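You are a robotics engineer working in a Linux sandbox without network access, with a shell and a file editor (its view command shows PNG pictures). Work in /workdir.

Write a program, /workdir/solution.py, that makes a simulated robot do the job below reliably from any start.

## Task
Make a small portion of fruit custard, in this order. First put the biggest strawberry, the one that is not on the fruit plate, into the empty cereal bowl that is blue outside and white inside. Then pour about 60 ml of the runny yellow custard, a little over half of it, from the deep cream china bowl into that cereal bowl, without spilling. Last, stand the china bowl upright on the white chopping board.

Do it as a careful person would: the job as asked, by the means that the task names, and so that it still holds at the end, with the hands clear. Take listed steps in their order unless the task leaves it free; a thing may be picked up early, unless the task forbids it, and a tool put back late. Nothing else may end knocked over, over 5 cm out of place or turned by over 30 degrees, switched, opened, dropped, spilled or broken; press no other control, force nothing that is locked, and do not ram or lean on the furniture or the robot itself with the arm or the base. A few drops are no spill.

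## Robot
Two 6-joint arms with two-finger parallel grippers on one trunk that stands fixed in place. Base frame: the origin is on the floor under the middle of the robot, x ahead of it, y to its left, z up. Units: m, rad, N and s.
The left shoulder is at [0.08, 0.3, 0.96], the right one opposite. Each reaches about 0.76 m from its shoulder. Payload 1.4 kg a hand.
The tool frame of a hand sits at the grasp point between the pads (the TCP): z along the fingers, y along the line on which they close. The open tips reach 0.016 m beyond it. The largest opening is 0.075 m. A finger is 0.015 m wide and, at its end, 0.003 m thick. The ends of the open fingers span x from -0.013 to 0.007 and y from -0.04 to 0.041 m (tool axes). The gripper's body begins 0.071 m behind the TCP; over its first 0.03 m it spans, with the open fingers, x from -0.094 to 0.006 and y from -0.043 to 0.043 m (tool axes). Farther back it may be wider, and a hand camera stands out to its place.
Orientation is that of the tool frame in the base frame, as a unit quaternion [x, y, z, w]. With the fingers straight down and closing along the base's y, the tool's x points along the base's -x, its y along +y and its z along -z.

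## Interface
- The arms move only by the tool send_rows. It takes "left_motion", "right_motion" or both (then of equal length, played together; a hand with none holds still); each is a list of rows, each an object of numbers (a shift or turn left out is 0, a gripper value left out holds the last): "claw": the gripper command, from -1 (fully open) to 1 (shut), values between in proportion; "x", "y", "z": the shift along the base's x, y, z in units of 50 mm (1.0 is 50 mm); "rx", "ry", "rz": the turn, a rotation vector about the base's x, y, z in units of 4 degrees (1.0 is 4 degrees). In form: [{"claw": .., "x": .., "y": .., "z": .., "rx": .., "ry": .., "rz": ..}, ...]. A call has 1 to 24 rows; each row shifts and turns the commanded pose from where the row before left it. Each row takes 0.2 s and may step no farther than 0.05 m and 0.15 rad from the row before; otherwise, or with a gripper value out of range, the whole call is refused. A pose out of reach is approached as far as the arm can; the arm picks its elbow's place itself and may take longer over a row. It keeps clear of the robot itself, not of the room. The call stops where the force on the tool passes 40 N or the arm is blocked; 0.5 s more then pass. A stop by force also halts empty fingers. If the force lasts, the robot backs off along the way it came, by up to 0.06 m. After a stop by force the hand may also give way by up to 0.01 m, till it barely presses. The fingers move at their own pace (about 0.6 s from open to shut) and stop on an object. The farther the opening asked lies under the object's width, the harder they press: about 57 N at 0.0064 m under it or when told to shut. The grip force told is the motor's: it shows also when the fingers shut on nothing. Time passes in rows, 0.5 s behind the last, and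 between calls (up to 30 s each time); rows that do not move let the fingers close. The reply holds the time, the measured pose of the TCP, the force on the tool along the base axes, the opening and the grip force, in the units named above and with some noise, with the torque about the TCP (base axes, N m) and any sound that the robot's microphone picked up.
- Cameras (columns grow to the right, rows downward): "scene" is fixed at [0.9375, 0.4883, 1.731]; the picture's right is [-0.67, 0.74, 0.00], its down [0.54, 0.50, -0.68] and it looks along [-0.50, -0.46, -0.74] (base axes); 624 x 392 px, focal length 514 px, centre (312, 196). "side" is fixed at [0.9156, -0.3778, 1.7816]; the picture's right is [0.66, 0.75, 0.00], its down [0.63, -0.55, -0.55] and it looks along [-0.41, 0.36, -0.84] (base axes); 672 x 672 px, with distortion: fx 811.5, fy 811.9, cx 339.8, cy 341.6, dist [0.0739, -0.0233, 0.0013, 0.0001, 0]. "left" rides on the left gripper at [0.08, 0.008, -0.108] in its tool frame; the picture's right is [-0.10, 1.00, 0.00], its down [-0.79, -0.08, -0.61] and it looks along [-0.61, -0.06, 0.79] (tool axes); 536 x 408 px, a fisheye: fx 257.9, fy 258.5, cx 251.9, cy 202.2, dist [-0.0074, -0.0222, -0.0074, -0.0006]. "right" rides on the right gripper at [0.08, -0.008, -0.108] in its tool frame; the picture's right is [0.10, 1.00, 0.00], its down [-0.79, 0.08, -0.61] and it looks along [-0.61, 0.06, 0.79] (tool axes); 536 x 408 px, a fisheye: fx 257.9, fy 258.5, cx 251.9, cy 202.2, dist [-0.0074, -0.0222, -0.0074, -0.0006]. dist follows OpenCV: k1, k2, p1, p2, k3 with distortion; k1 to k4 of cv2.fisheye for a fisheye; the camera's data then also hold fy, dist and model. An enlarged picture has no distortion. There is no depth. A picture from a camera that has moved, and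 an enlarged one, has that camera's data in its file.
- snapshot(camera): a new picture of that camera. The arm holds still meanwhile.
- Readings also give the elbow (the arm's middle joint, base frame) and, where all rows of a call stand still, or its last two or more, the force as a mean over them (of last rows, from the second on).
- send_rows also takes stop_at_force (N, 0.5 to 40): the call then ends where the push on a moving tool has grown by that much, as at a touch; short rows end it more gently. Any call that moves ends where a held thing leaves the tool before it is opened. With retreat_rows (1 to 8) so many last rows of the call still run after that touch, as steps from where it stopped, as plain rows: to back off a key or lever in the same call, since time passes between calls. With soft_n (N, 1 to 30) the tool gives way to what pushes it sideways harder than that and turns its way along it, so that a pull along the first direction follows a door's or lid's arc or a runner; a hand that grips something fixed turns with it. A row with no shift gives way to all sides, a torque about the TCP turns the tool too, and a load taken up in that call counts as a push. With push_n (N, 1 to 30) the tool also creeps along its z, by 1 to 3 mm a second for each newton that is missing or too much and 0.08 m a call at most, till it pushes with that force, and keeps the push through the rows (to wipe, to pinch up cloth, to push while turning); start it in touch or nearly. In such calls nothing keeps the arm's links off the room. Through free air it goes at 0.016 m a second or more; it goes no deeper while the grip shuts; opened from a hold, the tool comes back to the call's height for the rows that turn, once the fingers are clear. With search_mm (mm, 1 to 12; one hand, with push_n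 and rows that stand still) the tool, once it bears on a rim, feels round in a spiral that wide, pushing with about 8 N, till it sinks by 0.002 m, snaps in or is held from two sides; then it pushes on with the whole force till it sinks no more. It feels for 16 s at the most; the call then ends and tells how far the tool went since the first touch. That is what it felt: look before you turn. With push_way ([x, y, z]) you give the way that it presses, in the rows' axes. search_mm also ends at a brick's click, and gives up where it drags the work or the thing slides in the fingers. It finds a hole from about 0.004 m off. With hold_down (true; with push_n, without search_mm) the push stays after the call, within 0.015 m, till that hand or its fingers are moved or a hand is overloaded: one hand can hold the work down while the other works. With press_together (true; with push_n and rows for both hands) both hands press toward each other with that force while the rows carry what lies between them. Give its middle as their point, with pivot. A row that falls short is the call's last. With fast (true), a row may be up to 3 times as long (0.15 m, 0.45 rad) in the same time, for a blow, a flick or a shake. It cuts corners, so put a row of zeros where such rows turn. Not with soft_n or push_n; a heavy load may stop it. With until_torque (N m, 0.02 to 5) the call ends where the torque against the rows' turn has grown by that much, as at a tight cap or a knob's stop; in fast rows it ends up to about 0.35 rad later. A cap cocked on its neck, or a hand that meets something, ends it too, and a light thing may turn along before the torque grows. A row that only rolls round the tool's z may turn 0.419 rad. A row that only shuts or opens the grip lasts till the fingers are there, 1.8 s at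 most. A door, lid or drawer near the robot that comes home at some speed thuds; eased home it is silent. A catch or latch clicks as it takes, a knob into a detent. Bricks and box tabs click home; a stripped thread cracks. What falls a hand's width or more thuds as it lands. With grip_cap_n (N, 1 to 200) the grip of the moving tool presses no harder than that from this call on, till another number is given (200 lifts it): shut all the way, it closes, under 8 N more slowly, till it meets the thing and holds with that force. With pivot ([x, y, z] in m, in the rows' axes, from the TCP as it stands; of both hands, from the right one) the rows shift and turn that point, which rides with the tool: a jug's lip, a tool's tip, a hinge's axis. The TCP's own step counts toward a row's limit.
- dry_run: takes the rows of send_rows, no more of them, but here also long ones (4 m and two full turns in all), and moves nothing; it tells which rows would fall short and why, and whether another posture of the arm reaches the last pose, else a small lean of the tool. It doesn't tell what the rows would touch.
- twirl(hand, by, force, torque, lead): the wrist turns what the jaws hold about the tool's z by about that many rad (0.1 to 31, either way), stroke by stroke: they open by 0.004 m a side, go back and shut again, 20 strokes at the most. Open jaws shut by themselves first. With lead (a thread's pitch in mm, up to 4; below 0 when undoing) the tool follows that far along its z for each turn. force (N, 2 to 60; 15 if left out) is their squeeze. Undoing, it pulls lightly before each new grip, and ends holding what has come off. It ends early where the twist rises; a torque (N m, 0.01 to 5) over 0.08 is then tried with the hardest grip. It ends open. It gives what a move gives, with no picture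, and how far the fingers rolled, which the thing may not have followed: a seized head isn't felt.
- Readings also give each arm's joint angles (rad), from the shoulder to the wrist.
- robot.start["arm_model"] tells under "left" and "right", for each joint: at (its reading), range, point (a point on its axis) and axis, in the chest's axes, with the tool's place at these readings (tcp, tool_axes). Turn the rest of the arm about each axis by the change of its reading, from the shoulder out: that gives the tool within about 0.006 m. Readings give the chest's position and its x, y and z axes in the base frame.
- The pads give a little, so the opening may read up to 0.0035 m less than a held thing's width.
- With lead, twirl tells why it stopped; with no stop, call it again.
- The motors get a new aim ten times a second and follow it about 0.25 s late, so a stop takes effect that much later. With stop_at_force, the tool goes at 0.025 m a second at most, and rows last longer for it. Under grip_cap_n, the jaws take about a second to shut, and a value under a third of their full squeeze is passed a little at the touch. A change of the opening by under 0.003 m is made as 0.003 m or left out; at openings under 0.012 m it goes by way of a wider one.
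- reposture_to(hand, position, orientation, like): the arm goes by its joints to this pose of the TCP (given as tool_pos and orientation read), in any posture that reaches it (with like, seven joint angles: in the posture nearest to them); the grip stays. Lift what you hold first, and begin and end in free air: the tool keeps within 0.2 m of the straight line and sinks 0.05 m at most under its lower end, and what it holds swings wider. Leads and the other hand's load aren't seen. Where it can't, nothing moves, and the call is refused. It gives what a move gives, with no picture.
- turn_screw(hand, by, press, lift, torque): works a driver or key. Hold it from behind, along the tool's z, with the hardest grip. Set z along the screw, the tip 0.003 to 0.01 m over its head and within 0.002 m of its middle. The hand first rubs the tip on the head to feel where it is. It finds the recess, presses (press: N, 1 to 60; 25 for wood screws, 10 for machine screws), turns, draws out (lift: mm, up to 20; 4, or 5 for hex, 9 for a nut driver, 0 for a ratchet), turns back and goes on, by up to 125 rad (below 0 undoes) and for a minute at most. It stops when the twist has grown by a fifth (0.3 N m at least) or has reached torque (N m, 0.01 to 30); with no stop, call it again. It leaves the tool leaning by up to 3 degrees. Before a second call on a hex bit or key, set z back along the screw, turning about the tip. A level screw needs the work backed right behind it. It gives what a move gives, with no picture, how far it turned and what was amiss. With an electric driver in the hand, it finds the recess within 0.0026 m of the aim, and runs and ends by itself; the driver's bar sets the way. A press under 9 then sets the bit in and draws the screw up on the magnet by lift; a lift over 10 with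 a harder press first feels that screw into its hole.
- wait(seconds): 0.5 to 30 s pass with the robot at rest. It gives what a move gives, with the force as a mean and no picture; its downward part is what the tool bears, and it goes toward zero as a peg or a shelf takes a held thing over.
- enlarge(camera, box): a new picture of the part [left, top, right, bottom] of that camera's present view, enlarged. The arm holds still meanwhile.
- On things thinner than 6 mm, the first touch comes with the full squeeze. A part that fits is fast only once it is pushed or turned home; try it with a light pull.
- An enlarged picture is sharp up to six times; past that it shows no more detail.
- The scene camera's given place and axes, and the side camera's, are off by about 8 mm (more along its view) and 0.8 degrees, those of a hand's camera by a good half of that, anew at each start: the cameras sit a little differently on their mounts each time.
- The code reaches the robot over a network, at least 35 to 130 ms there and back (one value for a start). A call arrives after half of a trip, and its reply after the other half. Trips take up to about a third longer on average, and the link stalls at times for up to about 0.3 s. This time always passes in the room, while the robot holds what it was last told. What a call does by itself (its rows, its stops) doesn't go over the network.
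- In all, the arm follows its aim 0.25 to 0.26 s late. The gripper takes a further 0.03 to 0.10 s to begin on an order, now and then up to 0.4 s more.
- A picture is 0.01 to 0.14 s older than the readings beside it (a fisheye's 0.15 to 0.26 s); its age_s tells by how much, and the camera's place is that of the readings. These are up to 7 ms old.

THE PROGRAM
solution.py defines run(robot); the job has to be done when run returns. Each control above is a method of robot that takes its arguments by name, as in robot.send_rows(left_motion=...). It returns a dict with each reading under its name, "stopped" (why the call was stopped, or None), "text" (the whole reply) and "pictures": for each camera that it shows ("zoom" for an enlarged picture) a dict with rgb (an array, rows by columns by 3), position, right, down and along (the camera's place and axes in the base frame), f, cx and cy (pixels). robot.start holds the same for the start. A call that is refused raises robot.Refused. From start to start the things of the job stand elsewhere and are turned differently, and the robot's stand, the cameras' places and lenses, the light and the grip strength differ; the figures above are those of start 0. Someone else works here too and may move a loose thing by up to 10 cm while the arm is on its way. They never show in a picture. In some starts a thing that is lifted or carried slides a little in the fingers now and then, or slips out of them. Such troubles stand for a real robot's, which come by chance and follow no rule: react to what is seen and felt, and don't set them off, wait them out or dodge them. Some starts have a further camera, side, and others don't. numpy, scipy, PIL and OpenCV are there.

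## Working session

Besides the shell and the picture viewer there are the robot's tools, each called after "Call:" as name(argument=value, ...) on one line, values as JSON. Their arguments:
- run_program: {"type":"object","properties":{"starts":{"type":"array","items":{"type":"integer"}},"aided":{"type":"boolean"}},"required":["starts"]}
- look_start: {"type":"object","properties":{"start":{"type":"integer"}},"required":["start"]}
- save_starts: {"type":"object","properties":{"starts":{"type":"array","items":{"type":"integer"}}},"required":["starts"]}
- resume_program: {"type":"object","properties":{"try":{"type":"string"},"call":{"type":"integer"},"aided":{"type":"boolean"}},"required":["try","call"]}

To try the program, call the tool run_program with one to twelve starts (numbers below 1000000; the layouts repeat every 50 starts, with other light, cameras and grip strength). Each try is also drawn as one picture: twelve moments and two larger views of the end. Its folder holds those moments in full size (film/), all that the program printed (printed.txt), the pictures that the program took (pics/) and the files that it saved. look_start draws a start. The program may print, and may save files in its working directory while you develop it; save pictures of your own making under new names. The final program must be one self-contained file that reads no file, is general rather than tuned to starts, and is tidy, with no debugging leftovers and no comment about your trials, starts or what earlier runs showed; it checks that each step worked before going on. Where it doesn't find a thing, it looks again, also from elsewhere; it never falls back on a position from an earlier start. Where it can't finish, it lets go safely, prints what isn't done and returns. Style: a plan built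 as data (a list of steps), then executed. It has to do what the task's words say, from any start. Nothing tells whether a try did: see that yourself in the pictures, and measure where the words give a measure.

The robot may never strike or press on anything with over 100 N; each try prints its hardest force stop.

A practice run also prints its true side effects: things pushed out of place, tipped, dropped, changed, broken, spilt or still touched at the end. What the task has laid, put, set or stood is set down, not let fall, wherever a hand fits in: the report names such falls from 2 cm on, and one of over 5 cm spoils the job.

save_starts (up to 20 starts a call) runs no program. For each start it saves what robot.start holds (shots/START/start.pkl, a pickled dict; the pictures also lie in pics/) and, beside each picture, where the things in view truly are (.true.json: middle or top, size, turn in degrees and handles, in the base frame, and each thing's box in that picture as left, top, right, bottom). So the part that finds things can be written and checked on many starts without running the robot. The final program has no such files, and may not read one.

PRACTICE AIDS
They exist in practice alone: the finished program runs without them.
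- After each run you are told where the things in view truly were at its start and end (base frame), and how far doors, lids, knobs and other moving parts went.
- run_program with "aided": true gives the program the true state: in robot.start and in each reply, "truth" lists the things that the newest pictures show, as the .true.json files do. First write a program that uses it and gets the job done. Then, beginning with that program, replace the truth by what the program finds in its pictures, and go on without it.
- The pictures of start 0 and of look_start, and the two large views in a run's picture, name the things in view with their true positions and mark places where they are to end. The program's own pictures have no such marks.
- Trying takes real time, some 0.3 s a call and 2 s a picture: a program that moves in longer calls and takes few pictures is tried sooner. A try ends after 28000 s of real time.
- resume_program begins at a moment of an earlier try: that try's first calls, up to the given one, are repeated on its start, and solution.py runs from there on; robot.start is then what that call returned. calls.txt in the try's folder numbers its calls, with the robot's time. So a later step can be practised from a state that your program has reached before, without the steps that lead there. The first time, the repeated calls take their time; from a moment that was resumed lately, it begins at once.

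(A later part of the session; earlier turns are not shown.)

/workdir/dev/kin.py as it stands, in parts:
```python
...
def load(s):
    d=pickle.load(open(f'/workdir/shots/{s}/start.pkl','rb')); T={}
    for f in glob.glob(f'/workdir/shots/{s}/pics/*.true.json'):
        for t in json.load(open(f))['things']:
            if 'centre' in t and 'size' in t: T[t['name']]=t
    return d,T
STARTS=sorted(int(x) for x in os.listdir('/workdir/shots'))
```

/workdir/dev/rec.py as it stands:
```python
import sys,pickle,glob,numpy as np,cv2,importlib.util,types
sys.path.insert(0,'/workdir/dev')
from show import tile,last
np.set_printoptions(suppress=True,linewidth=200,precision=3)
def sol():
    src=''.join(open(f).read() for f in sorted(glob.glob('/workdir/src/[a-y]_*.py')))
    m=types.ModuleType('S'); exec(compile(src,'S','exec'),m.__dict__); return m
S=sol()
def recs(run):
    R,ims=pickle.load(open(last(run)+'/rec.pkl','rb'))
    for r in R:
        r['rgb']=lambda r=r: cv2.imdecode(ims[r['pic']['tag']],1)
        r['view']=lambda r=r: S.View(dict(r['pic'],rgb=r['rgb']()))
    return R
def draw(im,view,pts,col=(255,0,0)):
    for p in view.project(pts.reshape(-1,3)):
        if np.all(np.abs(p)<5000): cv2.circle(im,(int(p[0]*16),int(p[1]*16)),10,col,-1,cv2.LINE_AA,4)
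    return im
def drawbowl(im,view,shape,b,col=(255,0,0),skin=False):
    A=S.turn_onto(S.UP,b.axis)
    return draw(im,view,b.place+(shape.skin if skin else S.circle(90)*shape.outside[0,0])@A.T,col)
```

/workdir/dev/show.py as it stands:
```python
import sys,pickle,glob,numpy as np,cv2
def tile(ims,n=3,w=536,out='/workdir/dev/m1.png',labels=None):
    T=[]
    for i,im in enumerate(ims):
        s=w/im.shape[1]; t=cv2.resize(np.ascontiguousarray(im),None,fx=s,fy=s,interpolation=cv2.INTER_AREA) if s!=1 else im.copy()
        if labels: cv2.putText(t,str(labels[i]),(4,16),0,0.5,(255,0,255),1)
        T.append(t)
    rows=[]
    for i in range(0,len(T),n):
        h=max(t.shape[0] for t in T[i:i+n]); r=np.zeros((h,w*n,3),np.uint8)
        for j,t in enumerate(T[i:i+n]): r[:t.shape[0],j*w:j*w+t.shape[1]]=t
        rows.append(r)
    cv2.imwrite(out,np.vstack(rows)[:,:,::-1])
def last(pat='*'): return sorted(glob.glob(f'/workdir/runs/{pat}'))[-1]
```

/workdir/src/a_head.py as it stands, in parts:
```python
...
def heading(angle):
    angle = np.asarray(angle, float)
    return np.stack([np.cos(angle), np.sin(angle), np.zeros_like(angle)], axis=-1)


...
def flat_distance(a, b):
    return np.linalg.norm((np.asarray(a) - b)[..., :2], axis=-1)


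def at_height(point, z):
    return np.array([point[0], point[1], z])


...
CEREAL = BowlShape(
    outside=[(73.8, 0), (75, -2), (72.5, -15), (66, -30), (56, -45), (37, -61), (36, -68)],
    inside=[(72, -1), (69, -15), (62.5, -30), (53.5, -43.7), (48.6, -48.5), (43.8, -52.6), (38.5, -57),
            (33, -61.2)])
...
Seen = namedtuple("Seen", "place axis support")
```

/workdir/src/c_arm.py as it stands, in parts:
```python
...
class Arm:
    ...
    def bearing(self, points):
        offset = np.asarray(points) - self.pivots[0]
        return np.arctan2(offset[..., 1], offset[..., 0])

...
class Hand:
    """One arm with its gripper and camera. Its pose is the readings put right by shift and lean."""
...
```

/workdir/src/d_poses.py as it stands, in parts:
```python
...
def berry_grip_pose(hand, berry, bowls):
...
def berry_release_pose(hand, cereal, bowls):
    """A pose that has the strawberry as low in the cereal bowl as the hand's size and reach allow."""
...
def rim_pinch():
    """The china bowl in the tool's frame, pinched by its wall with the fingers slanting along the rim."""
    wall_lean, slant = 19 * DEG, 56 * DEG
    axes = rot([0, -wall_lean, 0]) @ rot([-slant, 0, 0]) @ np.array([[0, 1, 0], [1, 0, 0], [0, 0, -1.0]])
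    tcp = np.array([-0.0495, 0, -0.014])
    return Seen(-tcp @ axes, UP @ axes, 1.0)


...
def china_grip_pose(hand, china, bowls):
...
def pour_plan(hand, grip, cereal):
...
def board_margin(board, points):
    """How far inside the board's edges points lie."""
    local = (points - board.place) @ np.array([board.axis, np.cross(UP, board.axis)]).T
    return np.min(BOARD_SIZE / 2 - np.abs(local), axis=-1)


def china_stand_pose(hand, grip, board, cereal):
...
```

```bash
cd /workdir; for s in 1 3 4; do echo == $s; sed -n '/STEP pour/,$p' runs/015_start$s/log.txt | grep "feel_china\|CUSTARD\|tip \|custard_in\|find_china.*left\|align.*right\|X \|touch_down\|shut.*right" | cut -c1-150 | sed 's/(calls [0-9-]*)//' | awk '!/tip.*to (17|0)\.0/' ; done | head -120
```

```text
== 1
  56.3   align  right lean [ 1.6  1.2 -2.3] shift [-0.0 -0.0 -10.5]
  59.0   align  right lean [ 1.7  1.5 -2.2] shift [-0.0 -0.0 -11.0]
  64.4   shut  right at [543.3 -422.2 936.2] width 0.0070 force 56.2 TRUE big straw [641.0 -142.0 926.0] tilt 0 TRUE china [571.0 -379.0 
  66.8   feel_china  slid True grip [1.8 48.7 -2.1] [-0.792  0.249 -0.557] w 0.0070
  76.4   feel_china  slid False grip [1.8 48.7 -2.1] [-0.792  0.249 -0.557] w 0.0069
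  76.4      find_china 058_left [628.1 -207.8 1035.7] tilt 1.7 sup 0.68 err [-4.9 1.2 -2.3] truetilt 2
  76.4   align  right lean [ 2.8  2.  -3.6] shift [-4.9 -0.4 -12.6]
  79.7      find_china 060_left [628.0 -207.6 1035.9] tilt 1.6 sup 0.80 err [-5.0 1.4 -2.1] truetilt 2
  79.7      custard_in 060_left 107.70766890225268
  82.3      find_china 062_left [628.2 -207.4 1036.0] tilt 1.6 sup 0.82 err [-4.8 0.6 -2.0] truetilt 2
  82.3      custard_in 062_left 107.78614425358623
  82.3   gauge  CUSTARD 107.7 POURED 0.0
  90.9   tip  to 38.7 read 38.4 TRUE china [666.0 -204.0 1006.0] tilt 37
  97.4   tip  to 27.7 read 28.8 TRUE china [659.0 -202.0 1021.0] tilt 28
 105.0   feel_china  slid True grip [5.0 42.8 -3.6] [-0.806  0.274 -0.525] w 0.0069
 105.0      find_china 078_left [632.4 -205.4 1041.3] tilt 0.3 sup 0.66 err [-5.6 0.6 -1.7] truetilt 1
 105.0   align  right lean [ 1.7  0.2 -2.9] shift [0.0 7.0 -9.0]
 108.2      find_china 080_left [632.7 -205.7 1040.8] tilt 0.1 sup 0.79 err [-5.3 0.3 -2.2] truetilt 1
 108.2      custard_in 080_left 55.75624836184866
 110.8      find_china 082_left [632.7 -205.7 1040.9] tilt 0.3 sup 0.71 err [-5.3 0.3 -1.1] truetilt 1
 110.8      custard_in 082_left 55.75779901662822
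 110.8   gauge  CUSTARD 55.8 POURED 52.0
 122.8   tip  to 42.0 read 41.8 TRUE china [662.0 -206.0 1029.0] tilt 41
 128.7   tip  to 31.0 read 31.6 TRUE china [655.0 -206.0 1010.0] tilt 31
 135.7   feel_china  slid True grip [2.9 47.6 4.2] [-0.795  0.294 -0.53 ] w 0.0059
 135.7      find_china 100_left [627.1 -215.3 1036.9] tilt 1.9 sup 0.69 err [-5.9 0.7 -1.1] truetilt 2
 135.7   align  right lean [ 0.9 -1.5 -2.7] shift [-6.8 3.8 -10.3]
 139.0      find_china 102_left [627.0 -215.4 1036.9] tilt 2.0 sup 0.71 err [-6.0 0.6 -1.1] truetilt 2
 139.0      custard_in 102_left 44.30304093377202
 141.6      find_china 104_left [627.0 -215.6 1036.9] tilt 2.0 sup 0.74 err [-6.0 0.4 -1.1] truetilt 2
 141.6      custard_in 104_left 44.33696905215236
 141.6   gauge  CUSTARD 44.3 POURED 63.4
 141.6      custard_in 106_left 90.4634326210373
 147.3   feel_china  slid True grip [3.3 45.3 -2.7] [-0.75   0.284 -0.597] w 0.0059
 154.6   feel_china  slid True grip [1.0 50.1 5.9] [-0.739  0.293 -0.607] w 0.0055
 167.4   touch_down  z-h -1.2 TRUE china [523.0 101.0 939.0] tilt 3
== 3
  63.7   align  right lean [-0.2  1.  -0.3] shift [0.0 -0.0 -4.4]
  65.9   align  right lean [-0.2  0.9 -0.4] shift [-0.0 0.0 -4.4]
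  70.7   shut  right at [530.1 -363.7 937.1] width 0.0067 force 58.2 TRUE big straw [634.0 -33.0 928.0] tilt 23 TRUE china [553.0 -320.0 
  73.0   feel_china  slid True grip [2.4 49.2 -2.2] [-0.757  0.292 -0.584] w 0.0067
  83.1   feel_china  slid True grip [3.7 49.2 2.9] [-0.801  0.314 -0.51 ] w 0.0067
  83.1      find_china 060_left [616.0 -101.2 1031.7] tilt 2.7 sup 0.74 err [-12.0 -0.2 -3.3] truetilt 3
  83.1   align  right lean [-1.1 -1.3 -0.3] shift [-14.7 -4.0 -7.3]
  86.6   feel_china  slid False grip [3.7 49.2 2.9] [-0.801  0.314 -0.51 ] w 0.0067
  86.6      find_china 066_left [627.1 -92.8 1038.6] tilt 0.5 sup 0.77 err [-12.9 -1.8 -2.4] truetilt 1
  86.6   align  right lean [-0.9 -0.9 -0.4] shift [-15.5 -1.3 -7.0]
  90.1      find_china 068_left [627.2 -92.9 1038.6] tilt 0.3 sup 0.77 err [-12.8 -0.9 -2.4] truetilt 1
  90.1      custard_in 068_left 108.69580137643887
  92.7      find_china 070_left [627.4 -93.0 1038.5] tilt 0.4 sup 0.78 err [-12.6 -1.0 -2.5] truetilt 1
  92.7      custard_in 070_left 109.03947105603282
  92.7   gauge  CUSTARD 108.9 POURED 0.0
 103.5   tip  to 38.3 read 38.3 TRUE china [666.0 -88.0 1028.0] tilt 38
 109.7   tip  to 27.3 read 28.9 TRUE china [658.0 -87.0 1026.0] tilt 29
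 116.6   feel_china  slid False grip [3.7 49.2 2.9] [-0.801  0.314 -0.51 ] w 0.0066
 116.6      find_china 087_left [625.8 -95.6 1038.5] tilt 1.0 sup 0.72 err [-13.2 -0.6 -2.5] truetilt 1
 116.6   align  right lean [-1.1 -1.  -0.1] shift [-15.6 -0.6 -6.8]
 120.1      find_china 089_left [626.2 -96.1 1038.2] tilt 2.2 sup 0.74 err [-12.8 -1.1 -2.8] truetilt 1
 120.1      custard_in 089_left 55.94433921318998
 122.8      find_china 091_left [626.2 -95.7 1039.0] tilt 1.1 sup 0.72 err [-12.8 -0.7 -2.0] truetilt 1
 122.8      custard_in 091_left 55.31779459078918
 122.8   gauge  CUSTARD 55.6 POURED 53.2
 133.7   tip  to 41.0 read 40.8 TRUE china [666.0 -89.0 1007.0] tilt 41
 140.1   tip  to 30.0 read 31.1 TRUE china [660.0 -89.0 1019.0] tilt 31
 147.3   feel_china  slid False grip [3.7 49.2 2.9] [-0.801  0.314 -0.51 ] w 0.0066
 147.3      find_china 108_left [627.6 -97.0 1039.5] tilt 0.6 sup 0.74 err [-12.4 -1.0 -1.5] truetilt 1
 147.3   align  right lean [-1.1 -1.2 -0.2] shift [-14.9 -0.7 -6.7]
 150.8      find_china 110_left [627.7 -97.1 1039.6] tilt 0.5 sup 0.74 err [-12.3 -1.1 -2.4] truetilt 1
 150.8      custard_in 110_left 45.83635311584716
 153.5      find_china 112_left [627.8 -97.1 1039.8] tilt 0.6 sup 0.71 err [-12.2 -1.1 -2.2] truetilt 1
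 153.5      custard_in 112_left 45.824198299780335
 153.5   gauge  CUSTARD 45.8 POURED 63.0
 153.5      custard_in 114_left 83.90034103500439
 158.7   feel_china  slid False grip [3.7 49.2 2.9] [-0.801  0.314 -0.51 ] w 0.0066
 167.3   feel_china  slid True grip [2.0 48.4 -2.1] [-0.751  0.295 -0.59 ] w 0.0066
 177.2   touch_down  z-h 5.3 TRUE china [470.0 220.0 939.0] tilt 3
== 4
  58.3   align  right lean [ 2.6  1.6 -2.9] shift [-0.0 -0.0 -13.4]
  60.4   align  right lean [ 2.6  1.4 -3. ] shift [-0.0 -0.0 -12.7]
  65.8   shut  right at [466.4 -377.0 936.4] width 0.0067 force 53.3 TRUE big straw [609.0 -141.0 926.0] tilt 0 TRUE china [493.0 -333.0 
  68.2   feel_china  slid True grip [1.1 49.5 -2.0] [-0.757  0.282 -0.589] w 0.0067
  76.2   feel_china  slid False grip [1.1 49.5 -2.0] [-0.757  0.282 -0.589] w 0.0067
  76.2      find_china 058_left [621.3 -207.1 1033.3] tilt 0.6 sup 0.71 err [6.3 -2.1 -4.7] truetilt 2
  76.2   align  right lean [ 2.6  2.3 -2.5] shift [7.0 -2.2 -19.6]
  79.0   feel_china  slid False grip [1.1 49.5 -2.0] [-0.757  0.282 -0.589] w 0.0067
  79.0      find_china 064_left [609.7 -203.2 1039.4] tilt 0.7 sup 0.75 err [4.7 -1.2 -3.6] truetilt 2
  79.0   align  right lean [ 2.7  2.8 -2.4] shift [5.6 -0.7 -19.4]
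  82.1      find_china 066_left [609.6 -203.0 1039.5] tilt 0.7 sup 0.76 err [4.6 -1.0 -3.5] truetilt 2
  82.1      custard_in 066_left 111.15413913146288
  84.6      find_china 068_left [609.7 -203.1 1039.2] tilt 0.6 sup 0.76 err [4.7 -1.1 -3.8] truetilt 2
  84.6      custard_in 068_left 111.33781778255764
  84.6   gauge  CUSTARD 111.2 POURED 0.0
  93.0   tip  to 37.5 read 37.6 TRUE china [635.0 -203.0 1015.0] tilt 36
  98.9   tip  to 26.5 read 27.8 TRUE china [629.0 -200.0 1028.0] tilt 27
 107.0   feel_china  slid False grip [1.1 49.5 -2.0] [-0.757  0.282 -0.589] w 0.0066
 107.0      find_china 085_left [616.2 -202.0 1037.8] tilt 0.5 sup 0.82 err [6.2 -1.0 -5.2] truetilt 1
 107.0   align  right lean [ 2.5  2.2 -2.5] shift [7.3 0.4 -18.9]
 110.1      find_china 087_left [616.4 -202.1 1037.6] tilt 0.6 sup 0.79 err [6.4 -1.1 -5.4] truetilt 1
 110.1      custard_in 087_left 63.71702273360562
 112.6      find_china 089_left [616.4 -202.0 1037.6] tilt 0.6 sup 0.76 err [6.4 -1.0 -5.4] truetilt 1
 112.6      custard_in 089_left 63.71751646071853
 112.6   gauge  CUSTARD 63.7 POURED 47.5
 124.0   tip  to 41.4 read 41.0 TRUE china [639.0 -201.0 1031.0] tilt 42
 129.8   tip  to 30.4 read 31.4 TRUE china [630.0 -199.0 1024.0] tilt 33
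 138.2   feel_china  slid False grip [1.1 49.5 -2.0] [-0.757  0.282 -0.589] w 0.0056
 138.2      find_china 109_left [617.3 -205.4 1036.5] tilt 3.6 sup 0.74 err [5.3 -0.4 -4.5] truetilt 2
 138.2   align  right lean [ 2.  -1.  -3.6] shift [10.8 -0.7 -19.5]
 141.5   feel_china  slid False grip [1.1 49.5 -2.0] [-0.757  0.282 -0.589] w 0.0056
 141.5      find_china 115_left [613.2 -202.9 1035.5] tilt 0.4 sup 0.80 err [6.2 -0.9 -4.5] truetilt 1
 141.5   align  right lean [ 1.9 -0.9 -3.3] shift [9.2 1.2 -19.9]
 144.6      find_china 117_left [613.4 -203.1 1035.3] tilt 0.3 sup 0.80 err [6.4 -0.1 -4.7] truetilt 1
 144.6      custard_in 117_left 42.92787244096112
 147.2      find_china 119_left [613.4 -203.0 1035.3] tilt 0.4 sup 0.81 err [6.4 -0.0 -4.7] truetilt 1
 147.2      custard_in 119_left 42.96217186208569
 147.2   gauge  CUSTARD 42.9 POURED 68.3
 147.2      custard_in 121_left 92.13711311427032
 152.6   feel_china  slid False grip [1.1 49.5 -2.0] [-0.757  0.282 -0.589] w 0.0056
 161.0   feel_china  slid True grip [1.2 49.7 1.7] [-0.702  0.395 -0.592] w 0.0053
 173.0   touch_down  z-h -3.0 TRUE china [478.0 166.0 941.0] tilt 8
```

```bash
cd /workdir; for s in 1 3 4; do echo == $s; sed -n '/STEP stand/,$p' runs/015_start$s/log.txt | grep -v "swing\|feel_china" | cut -c1-150 | sed 's/(calls [0-9-]*)//;s/      / /' ; done | head -90
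```

```text
== 1
 141.6 STEP stand the china bowl on the chopping board call 106
 147.3 find_board 108_scene [484.0 176.0 912.0] tilt 90.0 sup 1.09
 147.3 find_board 109_side [476.0 156.0 912.0] tilt 90.0 sup 1.05
 147.3 fit_china 110_right [620.1 -216.6 1039.2] tilt 6.5 sup 0.66 err [-12.9 -0.6 1.2] truetilt 2
 147.3     china_stand_pose [519.5 57.0 951.1] pitch 53 roll 16 rel 
 154.6   settle  right to [500.2 42.0 1026.1] miss [1.1 0.9 0.9] [-0.1  0.2 -0. ] elbow 1.20
 154.6 fit_china 113_right [500.0 92.3 1036.8] tilt 0.9 sup 0.64 err [-7.0 9.3 -1.2] truetilt 1
 154.6     china_stand_pose [520.6 51.6 952.6] pitch 53 roll 17 rel 
 157.0   settle  right to [520.6 51.6 987.6] miss [-3.5 0.7 0.5] [ 0.3  0.8 -0.8] elbow 1.23
 159.0  step dz -18.7 z 969.4 fz 1.1 [-0.15, 0.02, 0.0]  TRUE china [516.0 95.0 956.0] tilt 3
 160.1  step dz -6.5 z 962.9 fz -0.2 [-0.15, 0.03, -0.05]  TRUE china [515.0 95.0 949.0] tilt 3
 161.1  step dz -5.3 z 957.6 fz -0.9 [-0.1, 0.05, -0.02]  TRUE china [515.0 94.0 944.0] tilt 3
 162.2  step dz -3.9 z 953.7 fz 0.6 [-0.14, 0.01, -0.03]  TRUE china [516.0 95.0 940.0] tilt 3
 163.3  step dz -2.3 z 951.4 fz 2.2 [-0.14, 0.07, -0.11]  TRUE china [517.0 96.0 938.0] tilt 2
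 164.4  step dz -0.1 z 951.3 fz 2.7 [-0.13, 0.07, -0.04]  TRUE china [520.0 98.0 938.0] tilt 2
 165.5  step dz -0.3 z 951.0 fz 1.7 [-0.12, 0.11, 0.0]  TRUE china [522.0 100.0 938.0] tilt 2
 166.6  step dz -0.4 z 950.6 fz 3.1 [-0.14, 0.12, 0.02]  TRUE china [523.0 101.0 939.0] tilt 3
 167.4  step dz 0.8 z 951.4 fz -0.7 [-0.02, -0.13, -0.07]  TRUE china [523.0 101.0 939.0] tilt 3
 167.4   touch_down  z-h -1.2 TRUE china [523.0 101.0 939.0] tilt 3
 167.4   before open [526.4 59.2 951.4] w 0.0055  TRUE big straw [641.0 -142.0 926.0] tilt 0  TRUE china [523.0 101.0 939.0] tilt 3  TRUE cereal bowl 
 171.5   settle  right to [525.5 58.5 990.0] miss [-0.6 0.9 -0.2] [-0.2  0.3  0.1] elbow 1.27
 177.5 find_china 138_scene [537.6 120.7 949.2] tilt 4.5 sup 0.69 err [14.6 18.7 -13.8] truetilt 0
 177.5 find_board 138_scene [484.0 176.0 912.0] tilt 90.0 sup 0.78 err [8.0 11.0 0.0] truetilt 0
 177.5 STEP result True
 177.5 STEP clear the hands call 139
 182.4 STEP result True
 182.4 cpu 16
== 3
 153.5 STEP stand the china bowl on the chopping board call 114
 158.7 find_board 116_scene [492.0 332.0 912.0] tilt 90.0 sup 0.86 err [16.0 18.0 0.0] truetilt 0
 158.7 find_board 117_side [488.0 308.0 912.0] tilt 90.0 sup 1.05 err [12.0 -6.0 0.0] truetilt 0
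 158.7 fit_china 118_right [628.0 -97.4 1039.9] tilt 0.7 sup 0.69 err [-13.0 -0.4 -2.1] truetilt 1
 158.7     china_stand_pose [487.2 192.9 952.0] pitch 59 roll 18 rel 
 167.3   settle  right to [471.1 174.3 1027.0] miss [0.4 0.7 1.6] [ 0.3 -0.3 -0. ] elbow 0.78
 167.3 fit_china 122_right [450.6 216.2 1043.4] tilt 5.9 sup 0.72 err [-17.4 0.2 5.4] truetilt 1
 167.3     china_stand_pose [468.7 172.6 949.0] pitch 54 roll 17 rel 
 170.5   settle  right to [468.7 172.6 984.0] miss [-0.9 0.2 3.2] [ 0.  -0.  -0.3] elbow 0.75
 172.7  step dz -31.2 z 956.0 fz 2.0 [-0.08, -0.02, 0.02]  TRUE china [469.0 217.0 939.0] tilt 5
 173.9  step dz -1.3 z 954.7 fz 1.3 [-0.08, 0.0, -0.03]  TRUE china [471.0 220.0 939.0] tilt 4
 175.0  step dz -0.7 z 954.0 fz 0.9 [-0.1, -0.01, 0.04]  TRUE china [471.0 220.0 939.0] tilt 3
 176.2  step dz -0.5 z 953.5 fz 1.9 [-0.08, 0.0, 0.03]  TRUE china [472.0 221.0 939.0] tilt 3
 177.2  step dz 0.8 z 954.3 fz -4.2 [0.03, -0.13, -0.05]  TRUE china [470.0 220.0 939.0] tilt 3
 177.2   touch_down  z-h 5.3 TRUE china [470.0 220.0 939.0] tilt 3
 177.2   before open [472.1 178.6 954.3] w 0.0065  TRUE big straw [633.0 -31.0 928.0] tilt 23  TRUE china [470.0 220.0 939.0] tilt 3  TRUE cereal bowl
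 181.5   settle  right to [472.1 179.1 997.4] miss [-0.3 -0.4 0.4] [ 0.1  0.1 -0.1] elbow 0.74
 189.2 find_china 141_scene [482.5 234.2 964.1] tilt 0.4 sup 0.89 err [13.5 15.2 1.1] truetilt 0
 189.2 find_board 141_scene [488.0 328.0 912.0] tilt 90.0 sup 0.65 err [12.0 14.0 0.0] truetilt 0
 189.2 STEP result True
 189.2 STEP clear the hands call 142
 194.3 STEP result True
 194.3 cpu 17
== 4
 147.2 STEP stand the china bowl on the chopping board call 121
 152.6 find_board 123_scene [488.0 232.0 912.0] tilt 90.0 sup 0.99 err [-4.0 5.0 0.0] truetilt 0
 152.6 find_board 124_side [484.0 236.0 912.0] tilt 90.0 sup 1.19 err [-8.0 9.0 0.0] truetilt 0
 152.6 fit_china 125_right [615.6 -203.3 1033.1] tilt 1.2 sup 0.72 err [8.6 -0.3 -6.9] truetilt 1
 152.6     china_stand_pose [494.0 116.3 948.7] pitch 54 roll 16 rel 
 161.0   settle  right to [476.3 99.3 1023.7] miss [-1.1 -0.2 -0.6] [-0.1  0.2  0.6] elbow 1.20
 161.0 fit_china 129_right [462.9 145.8 1035.2] tilt 7.3 sup 0.60 err [4.9 5.8 -5.8] truetilt 2
 161.0     china_stand_pose [493.7 117.2 945.2] pitch 54 roll 23 rel 
 164.3   settle  right to [493.7 117.2 980.2] miss [0.6 -0.4 -1.5] [ 0.4  0.2 -0.4] elbow 1.26
 166.0  step dz -22.7 z 955.9 fz -0.1 [-0.19, 0.02, -0.03]  TRUE china [473.0 161.0 954.0] tilt 7
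 167.1  step dz -4.6 z 951.3 fz 1.1 [-0.2, 0.01, -0.02]  TRUE china [474.0 162.0 949.0] tilt 7
 168.1  step dz -5.8 z 945.5 fz 1.1 [-0.22, 0.05, 0.01]  TRUE china [473.0 161.0 942.0] tilt 7
 169.1  step dz -3.0 z 942.5 fz -0.2 [-0.14, 0.0, 0.0]  TRUE china [474.0 162.0 940.0] tilt 7
 170.2  step dz -0.3 z 942.2 fz 1.1 [-0.17, 0.04, -0.02]  TRUE china [475.0 163.0 940.0] tilt 7
 171.2  step dz -0.7 z 941.5 fz 0.5 [-0.13, 0.02, -0.03]  TRUE china [477.0 165.0 940.0] tilt 7
 172.2  step dz 0.1 z 941.6 fz 2.3 [-0.18, 0.06, 0.01]  TRUE china [478.0 166.0 941.0] tilt 8
 173.0  step dz 0.5 z 942.1 fz -1.7 [-0.03, -0.09, -0.02]  TRUE china [478.0 166.0 941.0] tilt 8
 173.0   touch_down  z-h -3.0 TRUE china [478.0 166.0 941.0] tilt 8
 173.0   before open [498.4 121.5 942.1] w 0.0053  TRUE big straw [609.0 -141.0 926.0] tilt 0  TRUE china [478.0 166.0 941.0] tilt 8  TRUE cereal bowl
 177.0   settle  right to [498.6 122.6 983.0] miss [0.5 -0.1 1.5] [ 0.   0.1 -0.1] elbow 1.27
 183.3 find_china 153_scene [477.9 190.6 943.4] tilt 4.1 sup 0.81 err [-0.1 20.6 -19.6] truetilt 0
 183.3 find_board 153_scene [488.0 232.0 912.0] tilt 90.0 sup 0.77 err [-4.0 5.0 0.0] truetilt 0
 183.3 STEP result True
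 183.3 STEP clear the hands call 154
 188.1 STEP result True
 188.1 cpu 19
```

```bash
cd /workdir; cat > dev/t23.py <<'EOF'
from rec import *
ims=[];lab=[]
for run,tags in (('015_start4',['125','129']),('015_start1',['110','113']),('015_start3',['118','122'])):
  for r in recs(run):
    if r['f']=='fit_china' and r['pic']['tag'][:3] in tags:
        v=r['view'](); im=cv2.resize(r['rgb'](),None,fx=3,fy=3,interpolation=cv2.INTER_CUBIC); im=(255*(im/255)**0.7).astype(np.uint8)
        v.focal=v.focal*3; v.centre=v.centre*3+1
        drawbowl(im,v,S.CHINA,S.Seen(*r['out']),skin=True)
        ims.append(im[200:760,700:1420]); lab.append(run[-7:]+' '+r['pic']['tag'])
tile(ims,3,600,labels=lab)
EOF
cd dev; python t23.py
```

```text
(no output)
```

View /workdir/dev/m1.png

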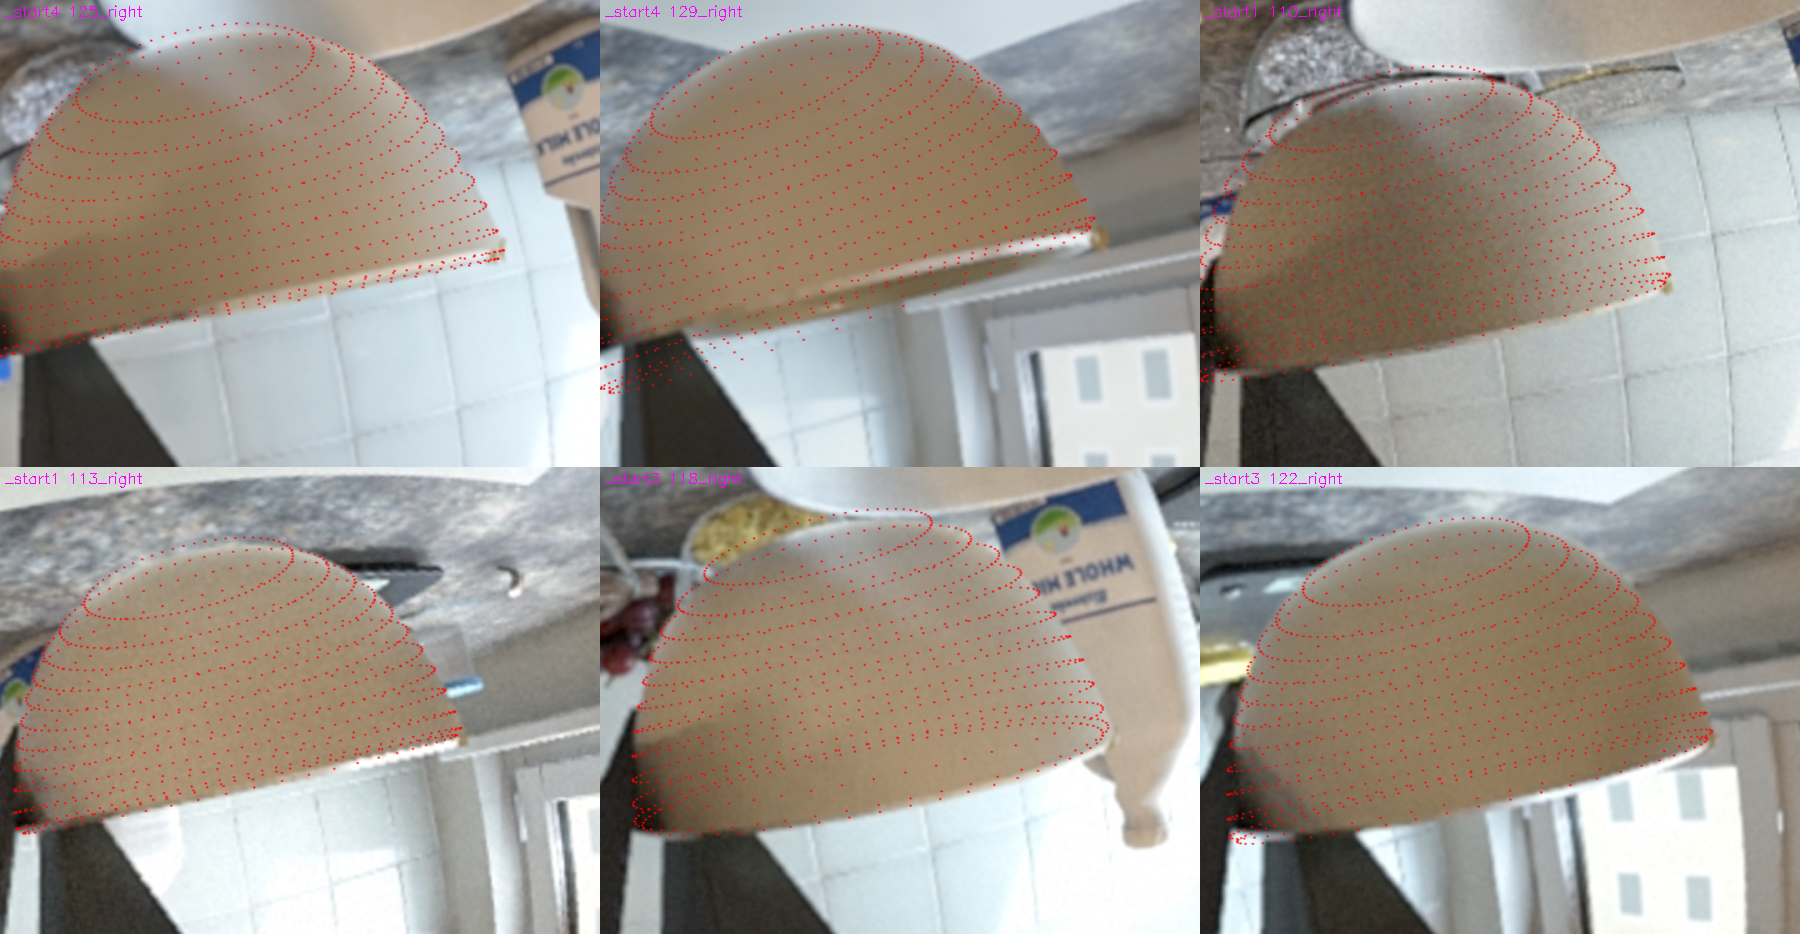

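```bash
cd /workdir; cat > dev/t12.py <<'EOF'
from rec import *
from kin import load,STARTS
from multiprocessing import Pool
class R:
    def __init__(s,d): s.start=d
def one(s):
    d,T=load(s); h=S.Hand(R(d),'right',dict(d)); P=lambda n,z: S.at_height(T[n]['centre'],z)
    berry,cer,chi=P('big strawberry',S.BERRY_Z),P('cereal bowl',S.CEREAL_Z),P('deep china bowl',S.CHINA_Z)
    board=S.Seen(P('chopping board',S.BOARD_Z),S.heading(T['chopping board']['yaw']*S.DEG),1)
    bowls=[(S.CEREAL,cer),(S.CHINA,chi)]; sh=S.SHOULDERS
    o='%2d %s berry R%.2f L%.2f cereal R%.3f L%.2f china R%.2f board R%.2f L%.2f |'%(s,'side' if 'side' in d['pictures'] else '    ',*[S.flat_distance(p,sh[k]) for p,k in ((berry,1),(berry,0),(cer,1),(cer,0),(chi,1),(board.place,1),(board.place,0))])
    g=S.rim_pinch()
    def tr(f):
        try: return f()
        except S.Trouble: return 'NONE'
    def rel():
        p,A=S.berry_release_pose(h,cer,bowls); return 'fall %2.0f'%(1000*((p+A[:,2]*S.BERRY_AHEAD)[2]-cer[2]-S.CEREAL.floor-S.BERRY_RADIUS))
    def pour():
        p=S.pour_plan(h,g,cer); return 'lipoff %2.0f yaw %2.0f lip %2.0f'%(1000*S.flat_distance(p.target,cer),(p.yaw-h.arm.bearing(cer))/S.DEG,p.lip/S.DEG)
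    def stand():
        p,A=S.china_stand_pose(h,g,board,cer); return 'margin %2.0f'%(1000*S.board_margin(board,p+A@g.place))
    return o+' '.join([tr(lambda:S.berry_grip_pose(h,berry,bowls) and ''),tr(rel),tr(lambda:S.china_grip_pose(h,chi,bowls[:1]) and ''),tr(pour),tr(stand)])
if __name__=='__main__':
    for o in Pool(2).map(one,[int(a) for a in sys.argv[1:]] or STARTS): print(o)
EOF
cd dev; python -c "
from kin import *
print(load(0)[1]['chopping board'])"; time python t12.py
```

```text
{'name': 'chopping board', 'centre': [0.566, 0.301, 0.906], 'size': [0.3, 0.2, 0.012], 'yaw': -70.0, 'tilt': 0, 'foot_top_z': [0.9, 0.912], 'box': [138, 309, 417, 381]}
 0 side berry R0.44 L0.63 cereal R0.609 L0.68 china R0.48 board R0.77 L0.49 | fall 15  lipoff 12 yaw 62 lip 45 margin 50
 1 side berry R0.44 L0.54 cereal R0.564 L0.70 china R0.50 board R0.61 L0.42 | fall 10  lipoff 12 yaw 62 lip 45 margin 80
 2 side berry R0.56 L0.57 cereal R0.683 L0.71 china R0.48 board R0.76 L0.54 | fall 29  lipoff 19 yaw 50 lip 45 margin 60
 3 side berry R0.46 L0.46 cereal R0.593 L0.63 china R0.47 board R0.73 L0.40 | fall 15  lipoff 12 yaw 62 lip 45 margin 80
 4 side berry R0.45 L0.46 cereal R0.535 L0.68 china R0.42 board R0.67 L0.42 | fall 10  lipoff 12 yaw 62 lip 45 margin 80
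 5 side berry R0.40 L0.59 cereal R0.552 L0.65 china R0.48 board R0.69 L0.45 | fall 10  lipoff 12 yaw 62 lip 45 margin 80
 6 side berry R0.50 L0.47 cereal R0.637 L0.67 china R0.50 board R0.80 L0.48 | fall  5  lipoff 12 yaw 56 lip 45 margin 40
 7 side berry R0.41 L0.56 cereal R0.577 L0.63 china R0.46 board R0.66 L0.41 | fall 10  lipoff 12 yaw 62 lip 45 margin 80
 8 side berry R0.40 L0.50 cereal R0.579 L0.68 china R0.48 board R0.67 L0.44 | fall 10  lipoff 12 yaw 62 lip 45 margin 80
 9 side berry R0.47 L0.61 cereal R0.650 L0.72 china R0.55 board R0.78 L0.53 | fall 15  lipoff 12 yaw 50 lip 45 margin 50
10 side berry R0.40 L0.62 cereal R0.583 L0.72 china R0.45 board R0.63 L0.51 | fall 10  lipoff 12 yaw 62 lip 45 margin 80
11 side berry R0.49 L0.48 cereal R0.718 L0.70 china R0.54 board R0.77 L0.50 | NONE  lipoff 41 yaw 50 lip 45 margin 60
12 side berry R0.37 L0.58 cereal R0.551 L0.66 china R0.47 board R0.69 L0.42 | fall 10  lipoff 12 yaw 62 lip 45 margin 80
13 side berry R0.53 L0.56 cereal R0.631 L0.71 china R0.51 board R0.73 L0.49 | fall  5  lipoff 12 yaw 62 lip 45 margin 80
14 side berry R0.47 L0.51 cereal R0.566 L0.65 china R0.47 board R0.66 L0.46 | fall 10  lipoff 12 yaw 62 lip 45 margin 80
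15 side berry R0.53 L0.46 cereal R0.678 L0.65 china R0.50 board R0.77 L0.50 | fall 29  lipoff 14 yaw 50 lip 45 margin 60
16 side berry R0.44 L0.46 cereal R0.595 L0.64 china R0.38 board R0.71 L0.42 | fall 15  lipoff 12 yaw 62 lip 45 margin 80
17 side berry R0.40 L0.60 cereal R0.578 L0.65 china R0.50 board R0.60 L0.46 | fall 10  lipoff 12 yaw 62 lip 45 margin 80
18 side berry R0.54 L0.46 cereal R0.604 L0.60 china R0.47 board R0.77 L0.49 | fall 15  lipoff 12 yaw 62 lip 45 margin 70
19 side berry R0.44 L0.52 cereal R0.629 L0.70 china R0.45 board R0.71 L0.48 | fall  5  lipoff 12 yaw 62 lip 45 margin 80
20 side berry R0.52 L0.52 cereal R0.600 L0.66 china R0.48 board R0.75 L0.48 | fall 15  lipoff 12 yaw 62 lip 45 margin 70
21 side berry R0.40 L0.57 cereal R0.572 L0.65 china R0.46 board R0.68 L0.42 | fall 10  lipoff 12 yaw 62 lip 45 margin 80
22 side berry R0.38 L0.58 cereal R0.552 L0.65 china R0.43 board R0.61 L0.44 | fall 10  lipoff 12 yaw 62 lip 45 margin 80
23 side berry R0.45 L0.50 cereal R0.627 L0.63 china R0.43 board R0.75 L0.46 | fall  5  lipoff 12 yaw 62 lip 45 margin 80
24 side berry R0.39 L0.58 cereal R0.551 L0.61 china R0.43 board R0.72 L0.42 | fall  5  lipoff 12 yaw 62 lip 45 margin 80
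25 side berry R0.53 L0.66 cereal R0.690 L0.67 china R0.37 board R0.78 L0.42 | fall 29  lipoff 26 yaw 50 lip 45 margin 60
26 side berry R0.56 L0.58 cereal R0.684 L0.68 china R0.49 board R0.80 L0.54 | fall 29  lipoff 19 yaw 50 lip 45 margin 40
27 side berry R0.45 L0.47 cereal R0.552 L0.65 china R0.44 board R0.65 L0.41 | fall 10  lipoff 12 yaw 62 lip 45 margin 80
28 side berry R0.38 L0.53 cereal R0.592 L0.63 china R0.37 board R0.71 L0.42 | fall 10  lipoff 12 yaw 62 lip 45 margin 80
29 side berry R0.37 L0.51 cereal R0.508 L0.55 china R0.35 board R0.65 L0.38 | fall 10  lipoff 12 yaw 62 lip 45 margin 80
30 side berry R0.43 L0.50 cereal R0.543 L0.65 china R0.48 board R0.63 L0.46 | fall  5  lipoff 12 yaw 62 lip 45 margin 80
31 side berry R0.39 L0.51 cereal R0.515 L0.58 china R0.37 board R0.64 L0.37 | fall 10  lipoff 12 yaw 62 lip 45 margin 80
33 side berry R0.48 L0.50 cereal R0.571 L0.66 china R0.43 board R0.68 L0.44 | fall 10  lipoff 12 yaw 62 lip 45 margin 80
34 side berry R0.55 L0.57 cereal R0.490 L0.65 china R0.45 board R0.71 L0.43 | fall 10  lipoff 12 yaw 62 lip 45 margin 80
35 side berry R0.41 L0.50 cereal R0.590 L0.63 china R0.37 board R0.68 L0.44 | fall 10  lipoff 12 yaw 62 lip 45 margin 80
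36 side berry R0.45 L0.54 cereal R0.552 L0.65 china R0.39 board R0.66 L0.46 | fall 10  lipoff 12 yaw 62 lip 45 margin 80
37 side berry R0.56 L0.48 cereal R0.575 L0.63 china R0.38 board R0.78 L0.43 | fall 10  lipoff 12 yaw 62 lip 45 margin 60
38 side berry R0.50 L0.50 cereal R0.554 L0.68 china R0.42 board R0.75 L0.43 | fall 10  lipoff 12 yaw 62 lip 45 margin 70
39 side berry R0.44 L0.62 cereal R0.697 L0.73 china R0.43 board R0.73 L0.49 | fall 36  lipoff 33 yaw 50 lip 45 margin 80
real	0m25.802s
user	0m47.561s
sys	0m1.257s
```

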